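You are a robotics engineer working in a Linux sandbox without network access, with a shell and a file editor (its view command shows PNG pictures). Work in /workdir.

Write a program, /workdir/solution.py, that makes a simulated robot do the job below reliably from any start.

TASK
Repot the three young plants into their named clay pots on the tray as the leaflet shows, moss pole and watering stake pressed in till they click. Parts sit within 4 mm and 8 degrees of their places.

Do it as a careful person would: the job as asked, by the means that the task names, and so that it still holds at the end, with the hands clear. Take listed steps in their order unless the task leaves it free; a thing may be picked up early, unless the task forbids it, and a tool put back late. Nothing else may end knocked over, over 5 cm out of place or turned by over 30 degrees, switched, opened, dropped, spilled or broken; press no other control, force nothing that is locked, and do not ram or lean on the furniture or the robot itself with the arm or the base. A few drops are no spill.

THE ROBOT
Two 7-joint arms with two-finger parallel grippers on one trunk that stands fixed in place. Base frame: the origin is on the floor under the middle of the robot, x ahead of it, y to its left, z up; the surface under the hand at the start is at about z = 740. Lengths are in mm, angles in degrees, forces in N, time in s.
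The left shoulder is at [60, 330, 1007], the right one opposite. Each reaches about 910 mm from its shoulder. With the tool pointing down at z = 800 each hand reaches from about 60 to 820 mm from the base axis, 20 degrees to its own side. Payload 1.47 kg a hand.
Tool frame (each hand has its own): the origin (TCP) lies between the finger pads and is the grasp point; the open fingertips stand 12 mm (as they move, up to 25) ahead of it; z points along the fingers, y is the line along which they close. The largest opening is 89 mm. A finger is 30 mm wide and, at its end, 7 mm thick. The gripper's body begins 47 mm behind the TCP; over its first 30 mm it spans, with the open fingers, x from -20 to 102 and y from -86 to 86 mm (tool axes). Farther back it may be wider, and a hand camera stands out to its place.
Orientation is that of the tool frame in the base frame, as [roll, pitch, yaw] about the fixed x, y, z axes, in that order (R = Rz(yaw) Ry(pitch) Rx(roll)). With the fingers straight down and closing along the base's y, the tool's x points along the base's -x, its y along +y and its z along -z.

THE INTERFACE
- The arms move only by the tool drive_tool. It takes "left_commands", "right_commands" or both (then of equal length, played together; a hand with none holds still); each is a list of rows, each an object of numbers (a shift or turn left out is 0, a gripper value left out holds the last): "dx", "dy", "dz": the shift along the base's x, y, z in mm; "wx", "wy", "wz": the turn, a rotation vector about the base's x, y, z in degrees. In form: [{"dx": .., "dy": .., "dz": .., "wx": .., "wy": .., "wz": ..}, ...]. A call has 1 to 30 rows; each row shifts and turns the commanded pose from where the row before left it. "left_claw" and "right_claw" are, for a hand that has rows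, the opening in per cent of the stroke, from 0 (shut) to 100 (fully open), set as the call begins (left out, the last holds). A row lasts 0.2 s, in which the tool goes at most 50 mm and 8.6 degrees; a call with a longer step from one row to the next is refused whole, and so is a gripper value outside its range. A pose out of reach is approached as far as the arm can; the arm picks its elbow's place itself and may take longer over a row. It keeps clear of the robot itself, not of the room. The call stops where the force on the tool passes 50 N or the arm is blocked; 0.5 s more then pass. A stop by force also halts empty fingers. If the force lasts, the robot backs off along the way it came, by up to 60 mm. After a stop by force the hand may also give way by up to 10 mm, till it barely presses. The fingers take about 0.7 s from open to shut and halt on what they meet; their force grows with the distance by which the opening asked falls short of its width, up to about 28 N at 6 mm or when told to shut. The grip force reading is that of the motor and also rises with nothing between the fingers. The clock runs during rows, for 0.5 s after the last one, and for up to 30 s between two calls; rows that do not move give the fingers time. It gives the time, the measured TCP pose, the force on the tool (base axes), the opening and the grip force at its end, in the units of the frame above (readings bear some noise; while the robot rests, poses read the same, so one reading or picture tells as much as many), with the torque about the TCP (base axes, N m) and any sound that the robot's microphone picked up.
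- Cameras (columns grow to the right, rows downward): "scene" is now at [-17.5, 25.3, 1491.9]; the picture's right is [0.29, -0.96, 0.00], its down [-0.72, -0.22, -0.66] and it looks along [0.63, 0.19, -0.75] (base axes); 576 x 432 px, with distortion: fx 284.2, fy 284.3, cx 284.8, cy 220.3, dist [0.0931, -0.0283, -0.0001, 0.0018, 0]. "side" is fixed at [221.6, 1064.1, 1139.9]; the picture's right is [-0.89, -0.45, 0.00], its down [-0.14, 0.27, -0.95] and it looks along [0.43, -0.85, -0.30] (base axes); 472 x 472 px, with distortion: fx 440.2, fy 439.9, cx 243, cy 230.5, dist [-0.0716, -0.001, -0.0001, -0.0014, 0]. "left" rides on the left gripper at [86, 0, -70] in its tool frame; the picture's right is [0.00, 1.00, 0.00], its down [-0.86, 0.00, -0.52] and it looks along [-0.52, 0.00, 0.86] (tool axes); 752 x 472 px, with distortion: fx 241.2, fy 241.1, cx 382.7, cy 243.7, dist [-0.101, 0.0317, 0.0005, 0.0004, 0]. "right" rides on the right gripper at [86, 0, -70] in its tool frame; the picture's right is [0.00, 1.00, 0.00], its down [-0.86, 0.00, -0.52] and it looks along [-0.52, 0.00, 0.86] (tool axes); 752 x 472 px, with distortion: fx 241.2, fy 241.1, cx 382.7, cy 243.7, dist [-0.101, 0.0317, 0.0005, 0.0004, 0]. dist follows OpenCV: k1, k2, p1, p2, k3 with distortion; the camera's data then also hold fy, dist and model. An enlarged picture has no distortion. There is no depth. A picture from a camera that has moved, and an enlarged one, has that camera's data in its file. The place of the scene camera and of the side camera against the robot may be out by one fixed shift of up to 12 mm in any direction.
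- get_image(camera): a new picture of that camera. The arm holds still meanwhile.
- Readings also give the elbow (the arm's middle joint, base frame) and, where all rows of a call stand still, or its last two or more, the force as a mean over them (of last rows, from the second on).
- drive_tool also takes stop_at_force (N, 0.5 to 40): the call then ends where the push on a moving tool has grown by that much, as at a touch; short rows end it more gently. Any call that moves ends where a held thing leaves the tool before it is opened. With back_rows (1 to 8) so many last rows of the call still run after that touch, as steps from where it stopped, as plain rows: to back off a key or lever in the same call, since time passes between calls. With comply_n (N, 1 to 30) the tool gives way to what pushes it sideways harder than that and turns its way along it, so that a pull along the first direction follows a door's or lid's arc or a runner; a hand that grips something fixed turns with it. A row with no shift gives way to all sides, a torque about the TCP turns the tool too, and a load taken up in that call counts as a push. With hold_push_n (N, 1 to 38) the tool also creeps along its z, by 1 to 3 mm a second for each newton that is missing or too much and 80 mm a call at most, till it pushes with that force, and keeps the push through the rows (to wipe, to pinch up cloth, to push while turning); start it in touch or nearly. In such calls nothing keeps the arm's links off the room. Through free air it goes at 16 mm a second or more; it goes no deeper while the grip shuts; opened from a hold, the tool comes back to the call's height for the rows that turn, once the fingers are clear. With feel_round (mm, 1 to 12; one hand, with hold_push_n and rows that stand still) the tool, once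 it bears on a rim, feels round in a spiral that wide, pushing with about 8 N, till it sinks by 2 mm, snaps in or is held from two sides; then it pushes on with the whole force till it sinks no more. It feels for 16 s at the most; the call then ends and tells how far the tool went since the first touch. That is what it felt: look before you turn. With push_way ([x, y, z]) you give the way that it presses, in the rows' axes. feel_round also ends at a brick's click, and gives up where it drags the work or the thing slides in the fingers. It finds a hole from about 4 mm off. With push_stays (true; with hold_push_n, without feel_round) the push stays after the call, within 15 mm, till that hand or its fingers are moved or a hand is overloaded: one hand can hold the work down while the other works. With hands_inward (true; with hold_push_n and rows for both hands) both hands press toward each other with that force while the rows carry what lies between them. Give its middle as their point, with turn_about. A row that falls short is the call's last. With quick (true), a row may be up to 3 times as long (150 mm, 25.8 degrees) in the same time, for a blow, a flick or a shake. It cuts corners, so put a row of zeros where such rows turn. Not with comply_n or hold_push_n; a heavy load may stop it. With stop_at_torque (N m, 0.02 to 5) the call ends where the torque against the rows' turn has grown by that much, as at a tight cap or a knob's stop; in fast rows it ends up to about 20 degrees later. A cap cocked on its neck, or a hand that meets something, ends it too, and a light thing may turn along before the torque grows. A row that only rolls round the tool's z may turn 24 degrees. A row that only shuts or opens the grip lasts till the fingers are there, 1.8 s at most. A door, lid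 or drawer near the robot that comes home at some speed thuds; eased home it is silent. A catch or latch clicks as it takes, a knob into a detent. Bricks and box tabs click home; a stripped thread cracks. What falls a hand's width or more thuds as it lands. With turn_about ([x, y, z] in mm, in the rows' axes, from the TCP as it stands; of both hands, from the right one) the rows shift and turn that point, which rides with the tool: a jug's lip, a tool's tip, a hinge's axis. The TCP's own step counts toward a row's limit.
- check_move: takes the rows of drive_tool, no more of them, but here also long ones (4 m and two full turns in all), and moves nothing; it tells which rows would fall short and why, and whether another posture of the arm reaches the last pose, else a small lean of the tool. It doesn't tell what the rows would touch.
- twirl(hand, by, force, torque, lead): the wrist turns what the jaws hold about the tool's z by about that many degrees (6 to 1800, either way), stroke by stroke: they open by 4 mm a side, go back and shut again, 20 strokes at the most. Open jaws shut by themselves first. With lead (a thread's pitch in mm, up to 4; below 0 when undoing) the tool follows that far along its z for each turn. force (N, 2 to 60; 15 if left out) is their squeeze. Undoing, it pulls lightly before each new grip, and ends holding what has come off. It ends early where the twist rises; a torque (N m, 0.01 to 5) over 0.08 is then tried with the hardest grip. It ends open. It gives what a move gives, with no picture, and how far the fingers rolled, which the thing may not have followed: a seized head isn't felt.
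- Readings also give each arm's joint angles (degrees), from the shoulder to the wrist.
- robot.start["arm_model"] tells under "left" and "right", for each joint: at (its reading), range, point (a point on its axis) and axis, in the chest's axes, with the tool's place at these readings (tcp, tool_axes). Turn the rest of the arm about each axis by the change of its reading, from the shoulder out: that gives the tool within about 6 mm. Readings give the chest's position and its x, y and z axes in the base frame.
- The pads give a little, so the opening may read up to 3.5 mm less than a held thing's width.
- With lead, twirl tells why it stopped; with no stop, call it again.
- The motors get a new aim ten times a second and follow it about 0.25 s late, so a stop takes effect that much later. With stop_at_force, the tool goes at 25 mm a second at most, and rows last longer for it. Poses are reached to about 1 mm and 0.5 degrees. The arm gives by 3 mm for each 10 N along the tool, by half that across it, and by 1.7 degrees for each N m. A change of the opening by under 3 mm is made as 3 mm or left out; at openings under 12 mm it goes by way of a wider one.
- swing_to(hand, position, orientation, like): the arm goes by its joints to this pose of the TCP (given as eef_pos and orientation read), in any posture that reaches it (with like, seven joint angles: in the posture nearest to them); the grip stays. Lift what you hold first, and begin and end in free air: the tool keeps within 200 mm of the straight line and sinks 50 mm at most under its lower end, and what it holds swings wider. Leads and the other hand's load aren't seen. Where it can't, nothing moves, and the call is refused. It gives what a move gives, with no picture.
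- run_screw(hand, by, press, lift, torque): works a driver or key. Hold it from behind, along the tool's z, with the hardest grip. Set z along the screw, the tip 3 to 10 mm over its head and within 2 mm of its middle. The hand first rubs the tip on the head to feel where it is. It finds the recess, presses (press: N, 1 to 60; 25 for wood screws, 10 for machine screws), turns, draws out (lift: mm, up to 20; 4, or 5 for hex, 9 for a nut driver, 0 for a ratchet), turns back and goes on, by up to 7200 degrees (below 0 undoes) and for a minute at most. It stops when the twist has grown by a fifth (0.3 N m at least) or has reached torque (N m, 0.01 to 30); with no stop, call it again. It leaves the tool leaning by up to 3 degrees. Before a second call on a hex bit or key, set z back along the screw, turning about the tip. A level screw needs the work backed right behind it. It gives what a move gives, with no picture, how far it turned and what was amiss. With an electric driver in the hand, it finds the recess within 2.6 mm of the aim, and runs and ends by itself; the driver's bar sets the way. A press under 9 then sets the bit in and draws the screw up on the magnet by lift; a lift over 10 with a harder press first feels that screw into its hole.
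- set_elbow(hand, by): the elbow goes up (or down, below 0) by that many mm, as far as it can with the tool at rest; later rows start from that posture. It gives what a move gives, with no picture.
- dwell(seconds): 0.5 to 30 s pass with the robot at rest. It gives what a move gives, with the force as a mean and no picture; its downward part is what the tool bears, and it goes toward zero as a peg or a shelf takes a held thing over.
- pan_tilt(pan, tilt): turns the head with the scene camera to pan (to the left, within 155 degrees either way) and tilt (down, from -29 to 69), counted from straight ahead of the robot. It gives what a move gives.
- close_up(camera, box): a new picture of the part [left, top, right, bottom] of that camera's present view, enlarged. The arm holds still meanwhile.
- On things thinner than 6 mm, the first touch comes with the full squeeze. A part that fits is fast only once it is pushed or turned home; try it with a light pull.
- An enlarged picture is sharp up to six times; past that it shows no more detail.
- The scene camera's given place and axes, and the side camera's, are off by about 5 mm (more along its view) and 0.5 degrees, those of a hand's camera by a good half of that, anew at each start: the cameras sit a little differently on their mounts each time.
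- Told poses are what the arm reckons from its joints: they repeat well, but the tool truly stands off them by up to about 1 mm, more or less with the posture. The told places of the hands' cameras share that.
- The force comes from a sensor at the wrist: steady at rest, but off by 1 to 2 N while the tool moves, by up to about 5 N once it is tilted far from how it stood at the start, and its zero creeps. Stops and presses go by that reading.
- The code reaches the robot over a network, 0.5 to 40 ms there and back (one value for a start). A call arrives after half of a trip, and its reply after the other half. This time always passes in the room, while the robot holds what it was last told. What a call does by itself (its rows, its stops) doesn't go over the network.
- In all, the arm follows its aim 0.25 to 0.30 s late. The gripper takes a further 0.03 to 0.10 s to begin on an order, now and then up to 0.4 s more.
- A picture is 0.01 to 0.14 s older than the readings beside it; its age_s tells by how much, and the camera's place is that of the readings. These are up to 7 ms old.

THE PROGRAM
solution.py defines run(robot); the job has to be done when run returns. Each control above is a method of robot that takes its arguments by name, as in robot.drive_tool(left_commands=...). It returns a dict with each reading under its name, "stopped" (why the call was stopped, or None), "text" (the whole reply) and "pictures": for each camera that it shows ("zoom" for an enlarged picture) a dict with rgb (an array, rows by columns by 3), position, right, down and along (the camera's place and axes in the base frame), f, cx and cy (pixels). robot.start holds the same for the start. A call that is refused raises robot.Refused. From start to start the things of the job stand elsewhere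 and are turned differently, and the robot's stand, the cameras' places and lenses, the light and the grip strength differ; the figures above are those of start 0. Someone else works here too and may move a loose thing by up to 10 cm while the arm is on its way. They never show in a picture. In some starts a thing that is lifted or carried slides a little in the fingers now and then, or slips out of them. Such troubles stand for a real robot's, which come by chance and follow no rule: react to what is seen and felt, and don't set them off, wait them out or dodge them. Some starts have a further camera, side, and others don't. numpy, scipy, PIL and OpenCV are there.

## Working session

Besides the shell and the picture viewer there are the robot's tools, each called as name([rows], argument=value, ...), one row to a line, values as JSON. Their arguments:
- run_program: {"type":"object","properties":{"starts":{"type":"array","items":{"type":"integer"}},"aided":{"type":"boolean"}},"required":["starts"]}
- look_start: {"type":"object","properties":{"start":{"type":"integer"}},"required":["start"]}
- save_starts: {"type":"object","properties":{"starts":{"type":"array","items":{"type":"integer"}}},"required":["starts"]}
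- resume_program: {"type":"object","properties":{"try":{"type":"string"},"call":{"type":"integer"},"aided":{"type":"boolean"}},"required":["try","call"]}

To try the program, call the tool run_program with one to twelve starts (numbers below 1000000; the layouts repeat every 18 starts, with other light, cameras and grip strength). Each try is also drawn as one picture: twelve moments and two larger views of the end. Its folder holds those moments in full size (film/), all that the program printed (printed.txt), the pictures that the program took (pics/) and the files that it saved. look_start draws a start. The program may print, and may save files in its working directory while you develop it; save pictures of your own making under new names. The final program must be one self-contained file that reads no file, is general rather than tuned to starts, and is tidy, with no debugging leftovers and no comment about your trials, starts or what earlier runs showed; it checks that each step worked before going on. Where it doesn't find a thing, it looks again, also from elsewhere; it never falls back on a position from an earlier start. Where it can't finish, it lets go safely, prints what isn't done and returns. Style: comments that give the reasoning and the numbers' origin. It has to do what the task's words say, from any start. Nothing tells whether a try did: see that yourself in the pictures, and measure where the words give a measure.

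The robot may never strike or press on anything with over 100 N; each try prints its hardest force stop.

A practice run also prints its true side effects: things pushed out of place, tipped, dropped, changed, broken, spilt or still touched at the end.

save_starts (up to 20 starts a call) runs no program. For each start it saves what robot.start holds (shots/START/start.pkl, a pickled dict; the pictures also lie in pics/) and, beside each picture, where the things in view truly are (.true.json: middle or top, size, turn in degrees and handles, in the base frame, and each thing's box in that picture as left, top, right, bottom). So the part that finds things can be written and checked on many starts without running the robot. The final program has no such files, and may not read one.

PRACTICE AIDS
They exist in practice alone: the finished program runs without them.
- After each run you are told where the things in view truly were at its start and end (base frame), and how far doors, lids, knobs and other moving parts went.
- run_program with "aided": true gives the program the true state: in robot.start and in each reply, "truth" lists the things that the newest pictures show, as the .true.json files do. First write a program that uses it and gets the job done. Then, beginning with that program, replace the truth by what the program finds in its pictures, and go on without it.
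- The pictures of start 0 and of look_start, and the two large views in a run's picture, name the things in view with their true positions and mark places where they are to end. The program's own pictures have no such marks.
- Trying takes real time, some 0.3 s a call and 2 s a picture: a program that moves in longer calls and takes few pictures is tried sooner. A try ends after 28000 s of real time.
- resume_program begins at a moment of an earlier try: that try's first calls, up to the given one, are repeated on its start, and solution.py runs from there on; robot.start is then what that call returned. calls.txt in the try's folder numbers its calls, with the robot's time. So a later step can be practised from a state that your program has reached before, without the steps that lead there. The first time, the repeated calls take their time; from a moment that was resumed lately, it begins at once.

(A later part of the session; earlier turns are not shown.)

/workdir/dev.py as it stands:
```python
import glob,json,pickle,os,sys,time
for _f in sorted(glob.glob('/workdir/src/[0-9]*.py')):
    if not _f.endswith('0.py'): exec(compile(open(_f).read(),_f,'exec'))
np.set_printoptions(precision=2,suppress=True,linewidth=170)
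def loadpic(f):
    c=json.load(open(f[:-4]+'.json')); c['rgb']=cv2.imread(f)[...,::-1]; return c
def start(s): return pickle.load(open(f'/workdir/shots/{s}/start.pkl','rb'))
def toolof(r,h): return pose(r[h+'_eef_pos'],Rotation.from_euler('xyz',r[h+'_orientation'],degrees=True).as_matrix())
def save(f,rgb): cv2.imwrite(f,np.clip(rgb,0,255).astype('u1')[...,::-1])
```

```bash
cd /workdir && cat t55.py && cat data.py && cat log_tail.py && cat ed.py && cat fake.py | head -120
```

```text
from data import *
ims=[]
for run in ('028_start28','028_start1','029_start30','029_start32'):
    D=load(run); mount={h:true_mount(D['start']['pictures'][h]) for h in('left','right')}
    over=[(i,x) for i,x in enumerate(D['data']) if x['tag']=='over'][-7:]
    tr=[t for i,x in over for t in x['truth'] if t['tilt']>20][-1]; print(run,tr,[i for i,x in over])
    out=[]
    for i,x in over:
        h=x['cam']; tool=toolof(x['state'],h); out.append((x['pic'],tool@mount[h],placed(tool,hand_balls(round(x['state'][h+'_opening'])))[0]))
    pickle.dump(dict(views=out,true=tr,belief=over[0][1]['belief']),open(f'lie_{run}.pkl','wb'))
    for pic,T,b in out[:2]+out[3:5]:
        v=View(pic,T,b); v.rgb=np.ascontiguousarray(pic['rgb']); ims.append(crop(v,v.rgb,np.array(tr['centre'])+ring(130),360)[0])
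sheet('a.png',ims,4)
from sh import *
import functools
NAMES=['tray','pack','block','terracotta w','cream w','slate w','disc','disc','disc','monstera','money','ear','pole','stake']
def tpose(t):
    y=t['yaw']; n=t['name']
    if 'tray' in n: y=wrap(y+90,180)-90
    if 'pack' in n or 'block' in n: y=wrap(y+90,180)
    T=upright(*t['centre'][:2],t['foot_top_z'][0],y)
    return T@pose((0,9.2,0)) if 'young' in n else T
def draw(v,T,o,im=None,col=(255,0,255)):
    im=v.rgb.copy() if im is None else im
    for u,w in v.pixels(apply(T,o[:,:3])):
        if abs(u)<5000 and abs(w)<5000: cv2.circle(im,(int(u*16),int(w*16)),14,col,-1,cv2.LINE_AA,4)
    return im
def crop(v,im,pts,size=360,pad=12):
    p=v.pixels(pts); p=p[abs(p).max(1)<3000]; c=(p.min(0)+p.max(0))/2; r=np.ptp(p,axis=0).max()/2+pad
    return cv2.warpAffine(im,np.array([[size/2/r,0,size/2-c[0]*size/2/r],[0,size/2/r,size/2-c[1]*size/2/r]]),(size,size),flags=cv2.INTER_CUBIC),lambda q:(v.pixels(q)-c)*size/2/r+size/2
def overlay(v,T,o,size=360,gain=1.,txt=''):
    im,f=crop(v,np.clip(v.rgb*gain,0,255).astype('u1'),apply(T,o[:,:3]),size)
    for u,w in f(apply(T,o[:,:3])):
        if abs(u)<5000 and abs(w)<5000: cv2.circle(im,(int(u*16),int(w*16)),18,(255,0,255),-1,cv2.LINE_AA,4)
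    cv2.putText(im,txt,(3,14),0,.45,(255,255,0)); return im
@functools.lru_cache(1)
def run_data(run):
    D=load(run); d=D['data']
    D['mount']={h:true_mount(D['start']['pictures'][h]) for h in('left','right')}
    last={}
    for x in [dict(truth=D['start']['truth'])]+d:
        x['true']=true={}; x['tilt']={}
        for t in x['truth']:
            ks=[k for k,n in enumerate(NAMES) if n in t['name'] and 'cedar' not in t['name']]
            if ks==[6,7,8]:
                if 'belief' not in x or x['belief'][6] is None: ks=[k for k in ks if k not in true]
                else: ks=[min(ks,key=lambda k:norm(x['belief'][k][:2,3]-t['centre'][:2]))]
            if ks: true[ks[0]]=tpose(t); x['tilt'][ks[0]]=t['tilt']
        last.update(true); x['all']=dict(last)
        if 'pic' in x:
            h=x['cam']
            if h=='scene': x['view']=View(x['pic'])
            else:
                x['tool']=tool=toolof(x['state'],h); x['view']=View(x['pic'],tool@D['mount'][h],placed(tool,hand_balls(round(x['state'][h+'_opening'])))[0])
            x['view'].rgb=np.ascontiguousarray(x['pic']['rgb']); x['view'].tone=x['view'].tone if LIGHTMEM is None else None
    return D
LIGHTMEM=None
RUNS=['023_start0','023_start1','023_start3','023_start5']
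B=Bench()
def occl(x,k):
    bs=[placed(T,B.things[j].balls*(1,1,1,3))[0] for j,T in x['all'].items() if j!=k and not(j==0 and k in(3,4,5))]
    t=B.things[k]
    if isinstance(t,Plant): bs.append(placed(x['all'][k],as_balls(np.vstack([t.leaves,lathe([(6,72),(6,t.top)],t.stub)]),5,7))[0])
    if k==1: bs.append(placed(x['all'][k],as_balls(np.vstack([lathe([(30,14),(42,68)],(115*i,0)) for i in(-1,0,1)]),6))[0])
    return np.vstack(bs)
def sights(ks,far=420,runs=RUNS,tags=('top','entry','out','over','socket','above','near','lifted')):
    for r in runs:
        for i,x in enumerate(run_data(r)['data']):
            if x['cam']=='scene' or x['tag'] not in tags: continue
            held=[l[0] for l in x['load'] if l[0] is not None]
            for k in ks:
                if k in x['true'] and k not in held and x['tilt'][k]==0 and norm(x['true'][k][:3,3]+50*UP-x['view'].eye)<far: yield r,i,x,k
def setup(x):
    for j,t in enumerate(B.things): t.T=x['all'].get(j)
def survey_data(run):
    D=run_data(run); d=D['data']; D['over']=[x['view'] for x in d if x['tag']=='over'][:3]
    D['true']=[x for x in d if x['tag']=='over'][:3][-1]['all']; return D
SURV=['024_start%d'%n for n in range(18,27)]


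import pickle, time, traceback
LOG=[]; CALLS=[]; OUT=open('log.txt','w')
def say(*a): print(*a,file=OUT,flush=True)
NAMES=['tray','pack','block','terracotta w','cream w','slate w','disc','disc','disc','monstera','money','ear','pole','stake']
class Spy:
    def __init__(s,r): s.r=r; s.start=r.start; s.Refused=r.Refused; s.truth=r.start.get('truth'); s.job=None
    def __getattr__(s,n):
        def f(**k):
            r=getattr(s.r,n)(**k); s.truth=r.get('truth'); j=s.job
            CALLS.append(dict(name=n,args={a:b for a,b in k.items() if 'commands' not in a},hand=[a[0] for a in k if 'commands' in a],**{a:b for a,b in r.items() if a not in('pictures','truth')}))
            if n in('get_image','close_up'):
                LOG.append(dict(tag=TAG[0],cam=k['camera'],call=len(CALLS),thing=j.move and j.bench.things.index(j.move.thing),pic=list(r['pictures'].values())[0],truth=r.get('truth') or [],state={a:b for a,b in j.state.items() if a not in('pictures','truth')},belief=[t.T for t in j.bench.things],load=[(h.load and j.bench.things.index(h.load),h.hold,h.gape) for h in j.hands]))
            h=[l for l in r['text'].split('\n') if l.startswith('heard')]
            if h: say('   HEARD',h,len(CALLS))
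            if r.get('stopped') and 'as was asked' not in r['stopped']: say('   STOP',len(CALLS),r['stopped'][:150])
            return r
        return f
TAG=['']
def true_pose(thing):
    j=SPY.job; k=j.bench.things.index(thing)
    c=[t for t in SPY.truth or [] if k<14 and NAMES[k] in t['name'] and 'cedar' not in t['name']]
    if not c or thing.T is None: return ''
    t=min(c,key=lambda t:norm(np.array(t['centre'][:2])-thing.at[:2]))
    T=upright(*t['centre'][:2],t['foot_top_z'][0],t['yaw'])@pose((0,9.2*isinstance(thing,Plant),0))
    per=360/len(thing.turns) if k>2 else 180
    return 'err %s y%d%s'%((thing.at-T[:3,3]).round().astype(int),round(wrap(yaw_of(thing.T)-t['yaw'],per)) if k<12 else 0,' TILT %s'%t['tilt'] if t['tilt']>1 else '')
def wrapm(cls,name,before=None,after=None):
    g=getattr(cls,name); static=isinstance(cls.__dict__[name],staticmethod)
    def f(*a,**k):
        c=before(*a,**k) if before else None
        r=g(*a,**k)
        if after: after(r,c,*a,**k)
        return r
    setattr(cls,name,staticmethod(f) if static else f)
def tag(t): return lambda *a,**k:TAG.__setitem__(0,t)
def head(): return 'c%d t%d'%(len(CALLS),SPY.job.state['t'])
def pk(j,m):
    g=m.grip; say('---',m.thing.name,m.hand.name,'az %d tilt %d %s'%(bearing(g[:3,2]),180-lean_of(g),'t' if g[2,0]>0 else ''),'final' if m.final else 'STOPOVER %s'%m.target[:2,3],head())
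wrapm(Job,'grasp',pk)
wrapm(Job,'straighten',lambda j,p:say('### straighten',p.name,round(j.bench.skew(p),1),true_pose(p)),lambda r,c,j,p:say('### after',round(j.bench.skew(p),1)))
wrapm(Job,'pick',None,lambda r,c,j,m:say('  lifted',head(),'op',m.hand.opening,'gf',m.hand.reading('grasp_force')))
wrapm(Eyes,'find',lambda e,h,t,s:TAG.__setitem__(0,{15:'entry',6:'grasp',10:'out'}[s]))
wrapm(Eyes,'watch',lambda e,h,o:(TAG.__setitem__(0,'near'),h.hold)[1],lambda r,c,e,h,o:say('    load m %.2f'%LAST[0].match,('SLID %s %s'%((h.hold-c)[:3,3].round(1),turn_between(c,h.hold).round(1))) if h.hold is not c else '',true_pose(h.load)))
_track=track
def track(v,t,h):
    f=_track(v,t,h); LAST[:]=[f,h]; return f
LAST=[]
wrapm(Eyes,'has_slid',tag('lift'),lambda r,c,e,h,t:say('    lift p%d'%(len(LOG)-1),'SLID!' if r else '','m %.2f/%d'%(LAST[0].match,LAST[0].count),(LAST[0].T-LAST[1])[:3,3].round(1),turn_between(LAST[1],LAST[0].T).round(0)))
wrapm(Eyes,'check',lambda e,v,t,*a:t.T,lambda r,c,e,v,t,*a:say('   ',TAG[0],'p%d'%(len(LOG)-1),t.name[:12],'ev',r,'moved',(t.T-c)[:2,3].round(1),'y%.0f'%wrap(yaw_of(t.T)-yaw_of(c)),true_pose(t)))
wrapm(Eyes,'survey',lambda e:(TAG.__setitem__(0,'over'),say('=== survey',head())),lambda r,c,e:say('  ',head(),'open',[e.bench.things.index(t) for t in e.job.open_parts()],'skew',[round(float(e.bench.skew(p)),1) for p in e.bench.plants],[true_pose(p) for p in e.bench.plants],[t.at[:2].round().astype(int).tolist() for t in e.bench.things]))
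wrapm(Eyes,'read_labels',lambda e:(TAG.__setitem__(0,'label'),[p.T for p in e.bench.pots],len(e.unread))[1:],lambda r,c,e:c[1] and say('=== labels',head(),[round(wrap(yaw_of(p.T)-yaw_of(T),180)) for p,T in zip(e.bench.pots,c[0])],[round(wrap(yaw_of(p.T)-yaw_of(e.bench.tray.T),180)) for p in e.bench.pots],'unread',len(e.unread)))
def fl(r,c,h,goal,force,step=5.):
    if r or step<=3: say('    feel',force,'stop' if r else 'free','short',(h.tool-goal)[:3,3].round(1),'F',h.reading('contact_force'),'c%d'%len(CALLS))
wrapm(Hand,'feel',None,fl)
_ti=Trouble.__init__
def ti(s,*a): _ti(s,*a); say('!!! TROUBLE',*a,head())
Trouble.__init__=ti
_ji=Job.__init__
def ji(s,r): SPY.job=s; _ji(s,r)
Job.__init__=ji
_run=run
def run(robot):
    global SPY
    SPY=Spy(robot)
    try: _run(SPY)
    except Exception: traceback.print_exc(file=OUT); print(traceback.format_exc()[-400:])
    say('END',head(),'cpu',round(time.process_time()))
    pickle.dump(dict(start=robot.start,data=LOG,calls=CALLS),open('data.pkl','wb')); OUT.close()
def sub(f,a,b):
    import glob
    f=glob.glob(f'/workdir/src/{f}*.py')[0] if f.isdigit() else f
    s=open(f).read(); assert a in s,(f,a); open(f,'w').write(s.replace(a,b,1))
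def between(f,a,b,new):
    import glob
    f=glob.glob(f'/workdir/src/{f}*.py')[0] if f.isdigit() else f
    s=open(f).read(); i=s.index(a); j=s.index(b,i) if b else len(s); open(f,'w').write(s[:i]+new+s[j:])
from dev import *
from lay import truth
class Refused(Exception): pass
LEAF=None
class Fake:
    Refused=Refused
    def __init__(s,n):
        s.start=start(n); s.st={k:v for k,v in s.start.items() if k!='pictures'}; s.t=0
        s.kin={h:Kinematics(s.start['arm_model'][h],np.array(s.start['chest position'])) for h in('left','right')}
    def drive_tool(s,**k):
        for h in s.kin:
            if h+'_commands' not in k: continue
            T=toolof(s.st,h); q=np.array(s.st[h+'_joint angles']); assert 1<=len(k[h+'_commands'])<=30
            for r in k[h+'_commands']:
                d=np.array([r.get(a,0) for a in('dx','dy','dz','wx','wy','wz')]); assert norm(d[:3])<=50 and norm(d[3:])<=8.6,d
                N=pose(T[:3,3]+d[:3],Rotation.from_rotvec(d[3:],degrees=True).as_matrix()@T[:3,:3]); s.t+=max(.2,norm(d[:3])/25 if 'stop_at_force' in k else 0)
                tr=s.kin[h].follow(q,Leg(T,N).steps())
                if tr is None: print('   FAKE: fell short'); break
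                q=tr[0][-1]; T=N; s.st[h+'_elbow']=tr[1][-1]
            s.st[h+'_eef_pos']=T[:3,3]; s.st[h+'_orientation']=Rotation.from_matrix(T[:3,:3]).as_euler('xyz',degrees=True); s.st[h+'_joint angles']=q
            if h+'_claw' in k: s.st[h+'_opening']=k[h+'_claw']*.888
        s.t+=.5; s.st['stopped']=None; s.st['text']='heard: snap'; s.st['t']=s.t; return dict(s.st)
def fill(b,tr):
    g=lambda n:[t for t in tr if n in t['name']]
    P=lambda t,yaw=None:upright(*t['centre'][:2],t['foot_top_z'][0],t['yaw'] if yaw is None else yaw)
    t=g('tray')[0]; b.tray.T=P(t,wrap(t['yaw']+90,180)-90)
    for p in b.pots: p.T=P(g(p.name.split()[0]+' windowsill')[0])
    for d,t in zip(b.discs,g('disc')): d.T=P(t)
    for p in b.plants:
        t=g(p.name)[0]; p.T=P(t)@pose((0,9.2,0))
    b.pack.T=upright(*b.plants[1].at[:2],740,yaw_of(b.plants[1].T))
    pole,stake=b.canes; pole.T=P(g('pole')[0]); stake.T=P(g('stake')[0]); b.block.T=upright(*(pole.at+stake.at)[:2]/2,740,bearing(pole.at-stake.at))
    Ts=sorted((d.T for d in b.discs),key=lambda T:-T[1,3])
    for d,T in zip(b.discs,Ts): d.T=T
    b.leaflet.T=upright(LEAF[0],LEAF[1],740,LEAF[2]) if LEAF else upright(b.tray.at[0]+105,b.tray.at[1]+150,740,-90)
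def _swing(s,hand,position,orientation,like):
    s.st[hand+'_eef_pos']=np.array(position); s.st[hand+'_orientation']=np.array(orientation); s.st[hand+'_joint angles']=np.array(like); s.t+=3; s.st['t']=s.t; s.st['stopped']=None; return dict(s.st)
Fake.swing_to=_swing
Fake.pan_tilt=lambda s,**k:dict(s.st)
```

View /workdir/a.png

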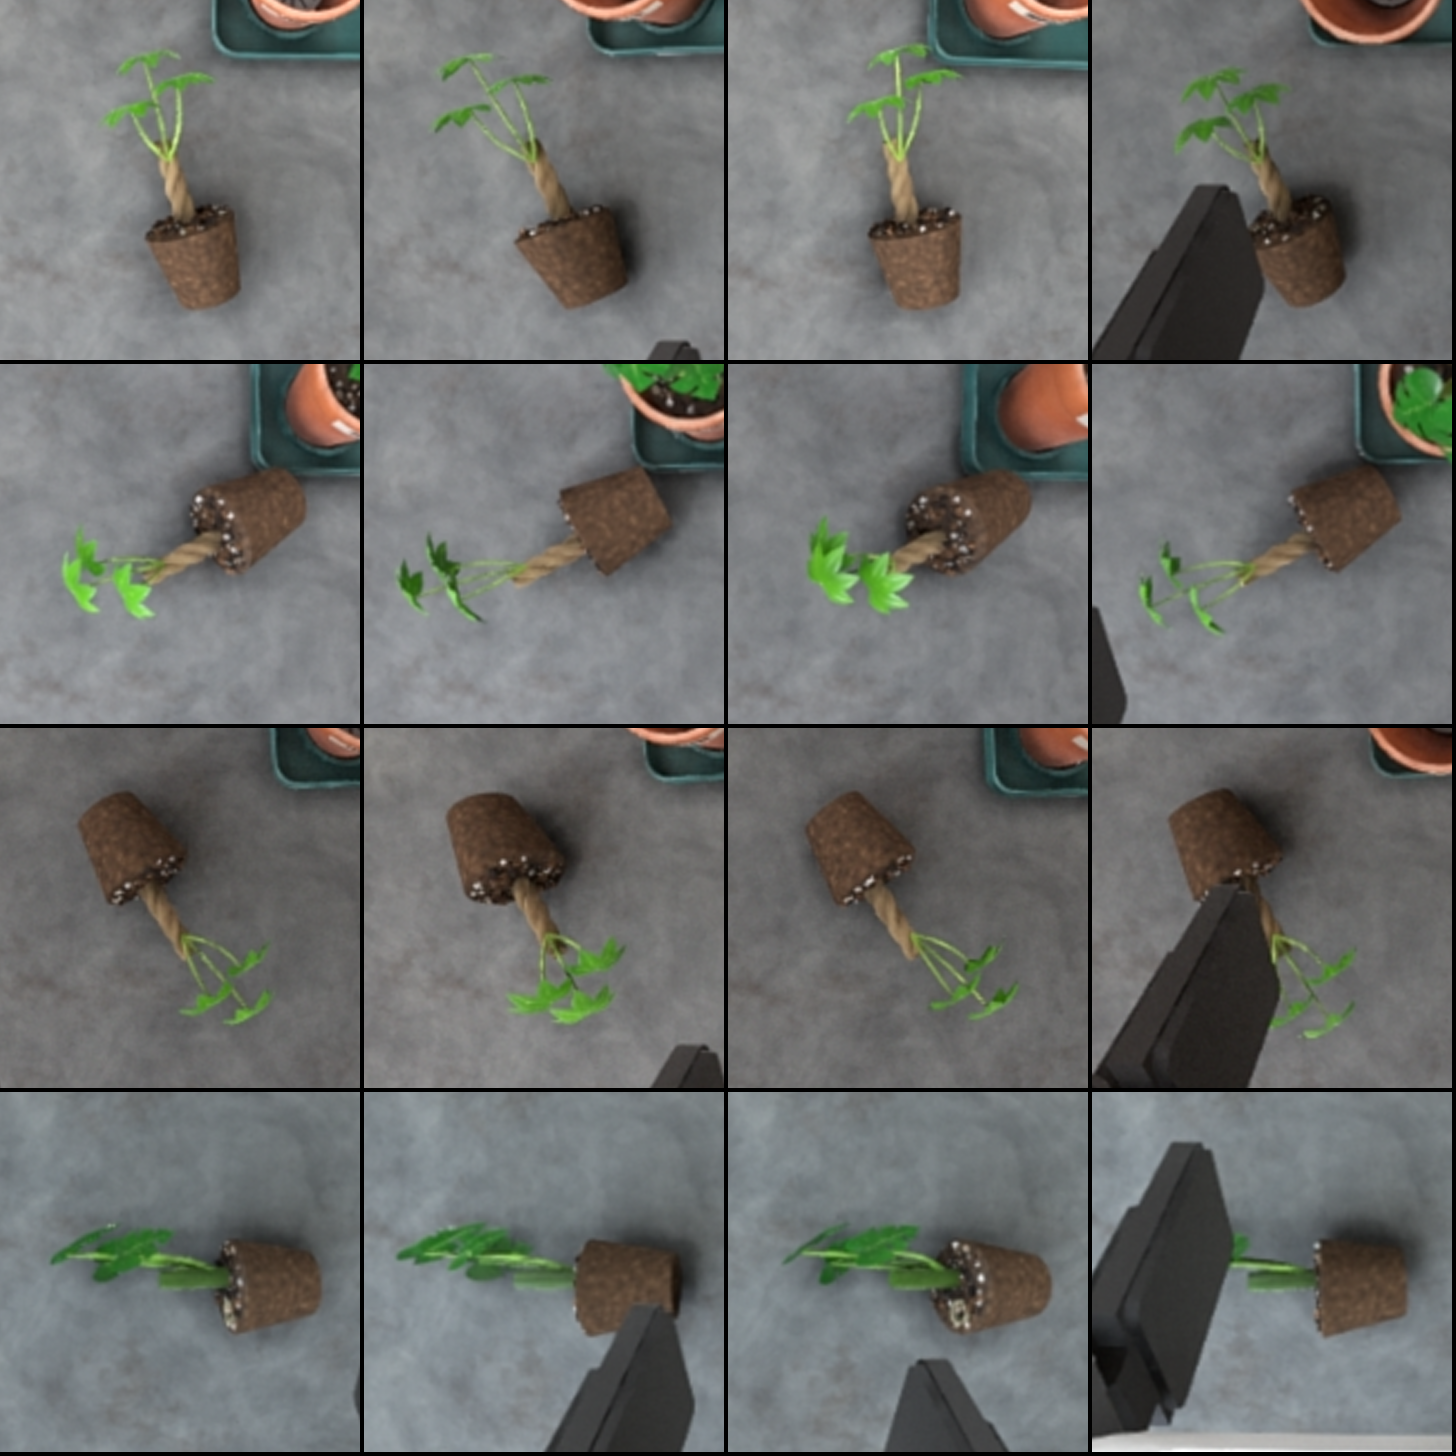

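```bash
cd /workdir && grep -n -B22 -A8 'TROUBLE' runs/029_start30/log.txt | cut -c1-170 | head -70; echo ======; grep -n -B26 -A4 'TROUBLE' runs/029_start32/log.txt | cut -c1-170 | head -70; cat cl.py sh.py
```

```text
60-    load m 0.98  err [0 0 0] y0
61-    near p42 slate pot ev 108 moved [-0.1 -1.1] y0 err [1 0 0] y1
62-    load m 0.95  err [0 0 1] y-1
63-    feel 4.0 free short [-0.2  0.3  0.3] F [-0.2  0.5  0.2] c145
64-    out p43 drain disc f ev 38 moved [0.7 1. ] y-2 err [1 1 0] y0
65---- elephant ear left az -81 tilt 30  final c148 t263
66-    entry p44 elephant ear ev 205 moved [-1.9 -5.5] y-0 err [0 1 0] y-1
67-    grasp p45 elephant ear ev 141 moved [ 0.2 -0.4] y-0 err [0 0 0] y-1
68-    lift p46  m 0.71/161 [ 0.7  0.1 -0.4] [-0.  1.  0.]
69-  lifted c161 t282 op 19.5 gf 27.7
70-    near p47 slate pot ev 93 moved [-1.7  1.2] y-0 err [-1  1  0] y1
71-    load m 0.77 SLID [ 1.  -0.8  4.7] [ 0.5 -0.5 -0.1] err [ 0 -1  0] y-1
72-    near p48 slate pot ev 82 moved [ 0.5 -0.4] y-0 err [-1  1  0] y1
73-    load m 0.74  err [ 1  0 -1] y-1
74-    feel 4.0 stop short [-0.2 -0.2  8.4] F [0.8 0.3 0.4] c169
75-    out p49 elephant ear ev 198 moved [-0.9  1.3] y-0 err [0 1 0] y0
76---- money tree left az -14 tilt 74 t STOPOVER [700. 520.] c174 t304
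77-    entry p50 money tree ev 214 moved [ 1.2 -7.1] y1 err [3 0 0] y0
78-    grasp p51 money tree ev 189 moved [-2.3 -0. ] y0 err [1 0 0] y1
79-    lift p52  m 0.66/199 [ 1.3 -2.  -1.4] [-1. -0.  1.]
80-  lifted c186 t333 op 17.9 gf 27.6
81-   STOP 188 stopped in row 17 (left hand): the held thing left the tool; the commanded pose is now the measured one
82:!!! TROUBLE the money tree slipped out of the fingers c188 t342
83-=== survey c188 t342
84-   HEARD ['heard: thud'] 190
85:!!! TROUBLE not to be found: money tree c216 t415
86-=== survey c216 t415
87:!!! TROUBLE not to be found: money tree c244 t517
88-=== survey c244 t517
89:!!! TROUBLE not to be found: money tree c272 t623
90-END c274 t659 cpu 357
======
1-=== survey c0 t0
2-   c13 t21 open [3, 4, 5, 6, 7, 8, 11, 10, 9, 12, 13] skew [113.3, 113.3, 3.3] ['err [2 1 0] y0', 'err [1 2 0] y0', 'err [1 0 0] y0'] [[731, 227], [667, -120], [543, 43
3-=== labels c19 t38 [-69, 8, -82] [24, -79, 11] unread 0
4---- terracotta pot left az -60 tilt 9  final c19 t38
5-    entry p7 terracotta p ev 143 moved [0.4 0.2] y-0 err [0 0 0] y0
6-    grasp p8 terracotta p ev -136 moved [0. 0.] y0 err [  8 -73   0] y1
7:!!! TROUBLE the terracotta pot is not where it was c25 t64
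8-=== survey c27 t69
9-   c38 t85 open [3, 4, 5, 6, 7, 8, 11, 10, 9, 12, 13] skew [113.3, 113.3, 3.3] ['err [2 1 0] y0', 'err [1 2 0] y0', 'err [1 0 0] y0'] [[731, 227], [667, -120], [543, 43
10-=== labels c42 t103 [-70, 0, 0] [23, -79, 11] unread 0
11---- terracotta pot left az -60 tilt 9 t final c42 t103
--
64-    lift p47  m 0.94/36 [ 0.9  0.1 -0.4] [-0.  0. -0.]
65-  lifted c156 t309 op 11.9 gf 27.6
66-    near p48 slate pot ev 118 moved [-0.1  0.2] y-0 err [1 0 0] y0
67-    load m 0.95  err [0 0 0] y0
68-    near p49 slate pot ev 110 moved [0.1 0.1] y-0 err [1 0 0] y0
69-    load m 0.96  err [0 0 0] y0
70-    feel 4.0 free short [0.3 0.  0.3] F [-0.2  0.3 -0.3] c162
71-    out p50 drain disc f ev 38 moved [0.3 0.4] y-1 err [1 0 0] y0
72---- elephant ear left az -81 tilt 59 t final c165 t324
73-    entry p51 elephant ear ev 256 moved [-1.6 -0.3] y-0 err [ 0 -1  0] y0
74-    grasp p52 elephant ear ev 228 moved [0.3 0.3] y-0 err [0 0 0] y0
75-    lift p53  m 0.79/229 [-0.8  0.1  0.5] [ 0. -0. -0.]
76-  lifted c176 t343 op 19.7 gf 27.4
77-    near p54 slate pot ev 0 moved [0. 0.] y0 err [1 0 0] y0
78-    near p54 tray ev 0 moved [0. 0.] y0 err [0 0 0] y0
79-    load m 0.77 SLID [-3.2 -0.9  4.6] [-0.4  1.3  0.9] err [ 3 -1  0] y0 TILT 2
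80-    near p55 slate pot ev 0 moved [0. 0.] y0 err [1 0 0] y0
81-    near p55 tray ev 0 moved [0. 0.] y0 err [0 0 0] y0
82-    load m 0.75  err [0 0 0] y0
83-    feel 4.0 stop short [ 0.5 -0.5  8. ] F [-0.2  0.1 -0.3] c183
84-    out p56 elephant ear ev 249 moved [0.3 0.2] y0 err [0 0 0] y0
85---- money tree right az -59 tilt 39  STOPOVER [ 420. -250.] c188 t363
86-    entry p57 money tree ev 254 moved [-2.3  0. ] y-0 err [-2  2  0] y0
87-    grasp p58 money tree ev 0 moved [0. 0.] y0 err [-2  2  0] y0
88-    lift p59 SLID! m 0.37/118 [ 1.5  0.4 -0.5] [1. 3. 1.]
89-    feel 3.0 free short [ 0.  -0.7  0.3] F [ 0.5 -2.7 -1.8] c201
90:!!! TROUBLE the money tree did not come along as it was taken c203 t396
91-=== survey c205 t401
92-   c218 t421 open [10, 9, 12, 13] skew [113.5, 113.3, -0.7] ['err [2 1 0] y0', 'err [-2  2  0] y0', 'err [0 0 0] y-1'] [[732, 227], [667, -120], [543, 43], [740, 363],
93---- money tree right az -14 tilt 59 t STOPOVER [ 420. -250.] c218 t421
94-    entry p63 money tree ev 275 moved [ 2.3 -1. ] y1 err [1 1 0] y0
--
97-  lifted c229 t466 op 18.4 gf 28.1
98-    load m 0.61  err [0 1 0] y1
99-    feel 4.0 stop short [ 0.2 -0.3  8.8] F [ 0.  -1.8 -0.5] c234
100-    out p67 money tree ev 295 moved [-0.6 -0.5] y-1 err [ 1 -1  0] y0
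101---- money tree left az 45 tilt 74 t final c237 t481
102-    entry p68 money tree ev 254 moved [ 1.  -0.8] y-0 err [ 2 -1  0] y0
103-    grasp p69 money tree ev 158 moved [-1.   0.6] y0 err [ 1 -1  0] y0
104-    lift p70  m 0.58/157 [-0.1  1.9 -1.6] [-0. -0. -1.]
105-  lifted c250 t505 op 18.1 gf 27.5
106-    near p71 cream pot ev 0 moved [0. 0.] y0 err [1 1 0] y1
107-    near p71 tray ev 0 moved [0. 0.] y0 err [0 0 0] y0
108-    load m 0.56  err [1 0 0] y0
109-    near p72 cream pot ev 0 moved [0. 0.] y0 err [1 1 0] y1
110-    near p72 tray ev 0 moved [0. 0.] y0 err [0 0 0] y0
111-    load m 0.50  err [ 1 -1  1] y0
112-    feel 4.0 stop short [ 0.3 -0.7  9. ] F [ 0.2 -0.2 -0.2] c256
113-    out p73 money tree ev 231 moved [-0.5 -0.2] y-1 err [1 0 0] y0
114---- monstera right az -40 tilt 60 t STOPOVER [420. 310.] c259 t525
115-    entry p74 monstera ev 368 moved [-0.8 -0.3] y-1 err [1 0 0] y-1
116-    grasp p75 monstera ev 275 moved [-0.3 -0.3] y0 err [1 0 0] y-1
117-    lift p76  m 0.72/245 [ 0.6  1.8 -0.6] [-2. -0. -0.]
118-  lifted c274 t582 op 32.7 gf 27.6
119-    load m 0.17  err [ 12 -19  37] y22 TILT 24
120-    feel 4.0 stop short [ 0.4  0.  38.3] F [-0.8 -1.3 -3.2] c279
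121-    feel 4.0 stop short [0.3 1.2 5.2] F [-0.9 -1.2 -2.5] c281
122-    out p78 monstera ev -321 moved [0. 0.] y0 err [  -7 -103   33] y-37 TILT 80
import pickle,sys,glob
C=pickle.load(open(glob.glob(f'runs/{sys.argv[1]}/data.pkl')[0],'rb'))['calls']
for i in range(int(sys.argv[2])-1,int(sys.argv[3])):
    c=C[i]; h=sys.argv[4] if len(sys.argv)>4 else 'left'
    a={k:(round(v,1) if isinstance(v,float) else v) for k,v in c['args'].items() if k not in('position','orientation','like')}
    if h+'_eef_pos' in c: print(i+1,c['name'][:5],c['hand'],a,'t',c['t'],c[h+'_eef_pos'],'F',c[h+'_contact_force'],'T',c[h+'_ft_torque'],'op',c[h+'_opening'],c[h+'_grasp_force'],(c['stopped'] or '')[:90])
    else: print(i+1,c['name'],a)
from rectv import *
def load(run): return pickle.load(open(sorted(glob.glob(f'runs/{run}*/data.pkl'),key=len)[0],'rb'))
if __name__=='__main__':
    D=load(sys.argv[1])
    if len(sys.argv)==2:
        print([(i,d['tag'],d['cam'][0],d['thing']) for i,d in enumerate(D['data'])])
    else:
        ims=[]
        for i in sys.argv[2:]:
            d=D['data'][int(i)]; im=np.ascontiguousarray(d['pic']['rgb']).copy(); cv2.putText(im,f"{i} {d['tag']}",(5,18),0,.6,(255,255,0),2); ims.append(im)
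        sheet('a.png',ims,2)
```

```bash
cd /workdir && grep -H 'TROUBLE' runs/02[6-9]*/log.txt | cut -c6-130; cat src/20_arm.py | sed -n '150,189p'
```

```text
027_start1/log.txt:!!! TROUBLE the left arm fell short c313 t581
027_start1/log.txt:!!! TROUBLE the right arm fell short c350 t653
027_start1/log.txt:!!! TROUBLE the right arm fell short c393 t732
027_start1/log.txt:!!! TROUBLE the right arm fell short c435 t809
027_start28/log.txt:!!! TROUBLE the left arm fell short c314 t604
027_start28/log.txt:!!! TROUBLE the left arm fell short c352 t686
027_start28/log.txt:!!! TROUBLE the left arm fell short c392 t772
027_start6/log.txt:!!! TROUBLE no free way to carry the monstera c272 t512
027_start6/log.txt:!!! TROUBLE the left arm fell short c364 t695
027_start6/log.txt:!!! TROUBLE the left arm fell short c404 t778
027_start6/log.txt:!!! TROUBLE the left arm fell short c444 t864
028_start1/log.txt:!!! TROUBLE the elephant ear does not go into its place c164 t306
028_start1/log.txt:!!! TROUBLE the elephant ear does not go into its place c171 t318
028_start1/log.txt:!!! TROUBLE the money tree is not where it was c390 t784
028_start1/log.txt:!!! TROUBLE not to be found: money tree c435 t888
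028_start1/log.txt:!!! TROUBLE not to be found: money tree c463 t991
028_start1/log.txt:!!! TROUBLE not to be found: money tree c491 t1093
028_start28/log.txt:!!! TROUBLE the money tree slipped out of the fingers c214 t404
028_start28/log.txt:!!! TROUBLE not to be found: money tree c244 t481
028_start28/log.txt:!!! TROUBLE not to be found: money tree c272 t584
028_start28/log.txt:!!! TROUBLE not to be found: money tree c300 t691
028_start29/log.txt:!!! TROUBLE the left arm was stopped: stopped in row 7 (left hand): the force on the tool passed its limi
028_start6/log.txt:!!! TROUBLE the drain disc for the terracotta pot is not where it was c104 t198
028_start6/log.txt:!!! TROUBLE the left arm was stopped: stopped in row 7 (left hand): the force on the tool passed its limit
028_start6/log.txt:!!! TROUBLE the left arm fell short c388 t774
028_start6/log.txt:!!! TROUBLE the money tree is not where it was c417 t841
029_start28/log.txt:!!! TROUBLE the elephant ear slipped out of the fingers c173 t310
029_start28/log.txt:!!! TROUBLE the money tree did not come along as it was taken c222 t431
029_start30/log.txt:!!! TROUBLE the money tree slipped out of the fingers c188 t342
029_start30/log.txt:!!! TROUBLE not to be found: money tree c216 t415
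029_start30/log.txt:!!! TROUBLE not to be found: money tree c244 t517
029_start30/log.txt:!!! TROUBLE not to be found: money tree c272 t623
029_start31/log.txt:!!! TROUBLE the elephant ear did not come along as it was taken c159 t283
029_start32/log.txt:!!! TROUBLE the terracotta pot is not where it was c25 t64
029_start32/log.txt:!!! TROUBLE the money tree did not come along as it was taken c203 t396
029_start32/log.txt:!!! TROUBLE the monstera is not where it was c284 t601
029_start32/log.txt:!!! TROUBLE not to be found: monstera c313 t681
029_start32/log.txt:!!! TROUBLE not to be found: monstera c341 t788
029_start32/log.txt:!!! TROUBLE not to be found: monstera c369 t893
029_start37/log.txt:!!! TROUBLE the monstera did not come along as it was taken c231 t454
    """How far the fingertips stand ahead of the TCP: the linkage swings them from 24.5 (shut) to 12 (open)."""
    return 24.5 - 12.5 * (max(opening - 12.0, 0.0) / 76.8) ** 2


@lru_cache(maxsize=None)
def hand_balls(opening):
    """The gripper as balls (x, y, z, radius) in the tool frame, measured on pictures of it."""
    half, tip = opening / 2, tip_reach(opening)

    def block(xs, ys, zs, radius):
        return [(x, y, z, radius) for x in xs for y in ys for z in zs]

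    def rod(start, end, radius, count):
        return [(*point, radius) for point in np.linspace(start, end, count)]

    share = np.clip((opening - 10) / 79, 0, 1)
    knuckle, corner = (half + 12, tip - 47), (51.5 + 28.5 * share ** 0.8, -45.5 - 25.5 * share)
    bend = (half + 27, tip - 63)
    side = (block(np.linspace(-11.5, 11.5, 5), [half + 3.5], tip - np.linspace(3.5, 38, 7), 3.5)
            + block((-4, 4), [half + 10], tip - np.linspace(14, 38, 5), 4)
            + [ball for x in (-7, 7) for ball in rod((x, *knuckle), (x, 10 + 0.55 * half, -50), 8, 4)]
            + rod((0, *knuckle), (0, *bend), 7.5, 3) + rod((0, *bend), (0, *corner), 7, 4)
            + rod((0, *corner), (0, 48, corner[1] - 14), 7, 4)
            + block((-14, 15), (0, 14, 28, 41), [-57], 10) + block([0], (0, 14, 27), [-73], 26)
            + block((-16, 17), [39], (-75, -95, -115), 13) + block([0], (0, 21), [-103], 32)
            + block([0], (0, 14), [-135], 38) + block((-47, -38), [8], (-95, -113), 13)
            + block((83, 99), [7], (-78, -90), 12) + rod((40, 0, -124), (80, 0, -96), 8, 5)
            + rod((0, 0, -165), (0, 0, -250), 42, 4) + [(0, 46, -171, 12)])
    side = np.array(side)
    return np.vstack([side, side[side[:, 1] > 0] * (1, -1, 1, 1)])


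def arm_balls(tools, elbows, wrists, forearms):
    """Wrist and forearm as balls [n, m, 4]. The forearm leaves the wrist along its axis, then bends to the elbow."""
    neck = tools[:, :3, 3] - 235 * tools[:, :3, 2]
    bend = wrists - 150 * forearms
    parts = [(a + share * (b - a), radius) for a, b, radius, shares in
             ((neck, wrists, 52, (0.5, 1)), (wrists, bend, 55, (0.33, 0.67, 1)), (bend, elbows, 62, (0.25, 0.5, 0.75, 1)))
             for share in shares]
    return np.stack([np.c_[centre, np.full(len(centre), radius)] for centre, radius in parts], 1)
```

```bash
cd /workdir && python3 cl.py 029_start32 272 285 right | cut -c1-230; echo; python3 cl.py 029_start30 184 191 left | cut -c1-250; echo; python3 cl.py 029_start28 168 178 left | cut -c1-250; echo; python3 cl.py 028_start28 210 218 left | cut -c1-250; grep -n -B8 -A8 'slipped' runs/029_start28/log.txt | cut -c1-150
```

```text
272 drive ['r'] {'stop_at_force': 14.0} t 580.9 [763.5, -91.0, 898.1] F [0.1, -4.3, -2.4] T [0.29, -0.04, 0.5] op 32.7 27.7 
273 get_image {'camera': 'right'}
274 drive ['r'] {} t 582.7 [763.6, -90.6, 963.9] F [0.1, -4.0, -2.6] T [0.26, -0.06, 0.47] op 32.7 27.6 
275 drive ['r'] {} t 590.2 [432.6, 302.3, 891.7] F [-0.7, -1.6, -4.8] T [0.49, -0.16, -0.06] op 5.7 27.0 
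276 get_image {'camera': 'right'}
277 drive ['r'] {} t 591.4 [430.7, 302.4, 885.0] F [-1.1, -1.5, -4.7] T [0.47, -0.17, -0.11] op 5.7 26.9 
278 drive ['r'] {} t 592.4 [430.9, 301.4, 887.0] F [-0.6, -1.6, -4.8] T [0.48, -0.15, -0.05] op 5.7 26.5 
279 drive ['r'] {'stop_at_force': 4.0} t 594.0 [431.6, 301.7, 879.5] F [-0.8, -1.3, -3.2] T [0.54, -0.16, -0.1] op 5.7 27.3 stopped in row 5 (right hand): the force on the tool changed by as much as was asked; the 
280 drive ['r'] {'right_claw': 17.7} t 594.9 [431.6, 301.7, 879.5] F [-1.1, -1.4, -3.2] T [0.49, -0.14, -0.1] op 15.9 0.0 
281 drive ['r'] {'stop_at_force': 4.0} t 596.9 [431.4, 303.9, 855.6] F [-0.9, -1.2, -2.5] T [0.52, -0.16, -0.1] op 15.9 0.1 stopped in row 7 (right hand): the force on the tool changed by as much as was asked; the 
282 drive ['r'] {'right_claw': 70.9} t 598.1 [431.4, 304.0, 855.7] F [-0.9, -1.3, -2.8] T [0.51, -0.13, -0.09] op 63.7 0.0 
283 drive ['r'] {'stop_at_force': 8.0} t 601.8 [420.7, 243.4, 890.2] F [-1.2, -1.4, -3.2] T [0.51, -0.16, -0.12] op 63.7 0.1 
284 get_image {'camera': 'right'}
285 drive ['r'] {} t 604.2 [421.1, 243.1, 1130.4] F [-1.2, -1.4, -3.1] T [0.5, -0.16, -0.13] op 63.7 0.0 

184 drive ['l'] {'stop_at_force': 14.0} t 331.9 [620.4, -112.6, 896.7] F [-0.8, 1.1, -1.2] T [-0.03, 0.08, -0.13] op 17.9 28.0 
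185 get_image {'camera': 'left'}
186 drive ['l'] {} t 333.7 [621.1, -113.4, 961.2] F [-0.9, 0.8, -1.1] T [-0.01, 0.09, -0.09] op 17.9 27.6 
187 drive ['l'] {} t 338.7 [649.2, 164.8, 1135.2] F [-0.3, 0.8, -1.1] T [-0.01, 0.11, -0.1] op 17.9 28.3 
188 drive ['l'] {} t 342.8 [688.5, 531.7, 888.8] F [-0.2, 1.5, 0.5] T [-0.03, 0.06, -0.13] op 0.0 22.3 stopped in row 17 (left hand): the held thing left the tool; the commanded pose is now the
189 drive ['l'] {} t 344.9 [688.6, 531.5, 1130.6] F [-0.5, 0.6, -1.6] T [0.04, -0.05, -0.05] op 0.0 22.7 
190 swing [] {'hand': 'left'} t 347.7 [557.9, 548.3, 1185.2] F [-0.5, 0.4, 0.0] T [-0.06, -0.06, -0.04] op 0.0 22.9 
191 swing [] {'hand': 'left'} t 348.8 [500.1, 449.2, 1150.1] F [0.1, 0.5, 0.4] T [-0.08, 0.05, -0.02] op 0.0 22.6 

168 get_image {'camera': 'left'}
169 drive ['l'] {'left_claw': 0.0} t 304.4 [563.2, 164.7, 851.5] F [0.0, 0.7, 0.5] T [-0.06, -0.07, -0.04] op 19.6 28.1 
170 drive ['l'] {'stop_at_force': 14.0} t 306.7 [563.1, 164.4, 891.8] F [-0.1, 0.2, -2.0] T [-0.01, -0.06, -0.04] op 19.6 27.8 
171 get_image {'camera': 'left'}
172 drive ['l'] {} t 307.9 [562.8, 165.4, 891.1] F [-0.2, 0.2, -1.7] T [0.0, -0.05, -0.04] op 19.6 27.9 
173 drive ['l'] {} t 310.0 [676.6, 112.1, 974.7] F [0.2, 0.5, 0.2] T [-0.03, -0.02, -0.07] op 0.0 22.7 stopped in row 7 (left hand): the held thing left the tool; the commanded pose is now the 
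174 drive ['l'] {} t 311.8 [675.8, 112.5, 1129.6] F [0.2, 0.7, 0.3] T [-0.05, 0.0, -0.07] op 0.0 22.8 
175 swing [] {'hand': 'left'} t 315.6 [500.1, 449.9, 1149.3] F [0.1, 0.3, 0.3] T [-0.03, 0.04, -0.03] op 0.0 22.4 
176 drive ['l'] {'left_claw': 100.0} t 316.9 [500.0, 449.9, 1150.2] F [0.0, 0.3, 0.1] T [-0.02, 0.02, -0.03] op 88.8 0.0 
177 get_image {'camera': 'left'}
178 swing [] {'hand': 'left'} t 318.9 [500.0, 129.2, 1150.6] F [0.0, 0.6, 0.3] T [-0.06, 0.04, -0.05] op 88.8 0.0 

210 get_image {'camera': 'left'}
211 drive ['l'] {} t 399.9 [488.0, -172.9, 847.5] F [0.2, 0.8, 0.1] T [0.06, 0.0, -0.17] op 39.6 0.1 
212 drive ['l'] {} t 400.9 [487.9, -171.5, 848.7] F [0.1, 0.7, 0.0] T [0.05, -0.02, -0.15] op 39.6 0.1 
213 drive ['l'] {'left_claw': 0.0} t 402.1 [488.0, -171.5, 848.7] F [0.1, 0.6, 0.0] T [0.05, -0.03, -0.13] op 18.0 28.0 
214 drive ['l'] {'stop_at_force': 14.0} t 404.4 [488.3, -171.5, 888.4] F [0.5, 0.8, -1.5] T [0.09, 0.05, -0.2] op 2.8 24.9 
215 drive ['l'] {} t 406.6 [488.2, -171.8, 1130.5] F [0.3, 0.9, -1.6] T [0.08, 0.04, -0.19] op 2.8 25.1 
216 swing [] {'hand': 'left'} t 409.8 [366.9, 192.4, 1839.1] F [0.3, 0.3, -1.7] T [0.18, 0.09, -0.11] op 2.8 24.8 
217 swing [] {'hand': 'left'} t 411.6 [292.7, 236.6, 1872.7] F [0.3, 0.5, -1.5] T [0.21, 0.11, -0.13] op 2.8 25.3 
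218 swing [] {'hand': 'left'} t 414.5 [547.9, 421.9, 1229.5] F [-0.1, 0.5, -1.2] T [-0.05, 0.02, -0.06] op 2.8 25.3 
71-    feel 4.0 stop short [0.1 0.3 9. ] F [-0.1  0.3 -1.5] c158
72-    out p48 elephant ear ev 269 moved [0.  0.2] y0 err [0 0 0] y-1
73---- elephant ear left az -81 tilt 30  final c161 t291
74-    entry p49 elephant ear ev 230 moved [-0.2 -0.5] y0 err [ 0 -1  0] y-1
75-    grasp p50 elephant ear ev 168 moved [-0.3  0.4] y0 err [0 0 0] y-1
76-    lift p51  m 0.72/163 [-1.3 -0.1  1.9] [-0. -0. -1.]
77-  lifted c172 t307 op 19.6 gf 27.9
78-   STOP 173 stopped in row 7 (left hand): the held thing left the tool; the commanded pose is now the measured one
79:!!! TROUBLE the elephant ear slipped out of the fingers c173 t310
80-=== survey c173 t310
81-   c184 t326 open [11, 10, 9, 12, 13] skew [91.8, 91.8, 30.1] ['err [2 2 0] y1', 'err [2 1 0] y1', 'err [0 1 0] y-1'] [[719, 231], [706, -60], [562
82---- elephant ear left az -81 tilt 59 t final c184 t326
83-    entry p55 elephant ear ev 272 moved [-0.2 -0.6] y0 err [0 1 0] y0
84-    grasp p56 elephant ear ev 234 moved [-0.2 -0.1] y-0 err [0 1 0] y0
85-    lift p57  m 0.80/233 [-0.6 -1.1  0.7] [ 1.  0. -0.]
86-  lifted c196 t377 op 19.6 gf 27.8
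87-    near p58 slate pot ev 0 moved [0. 0.] y0 err [1 0 0] y0
```

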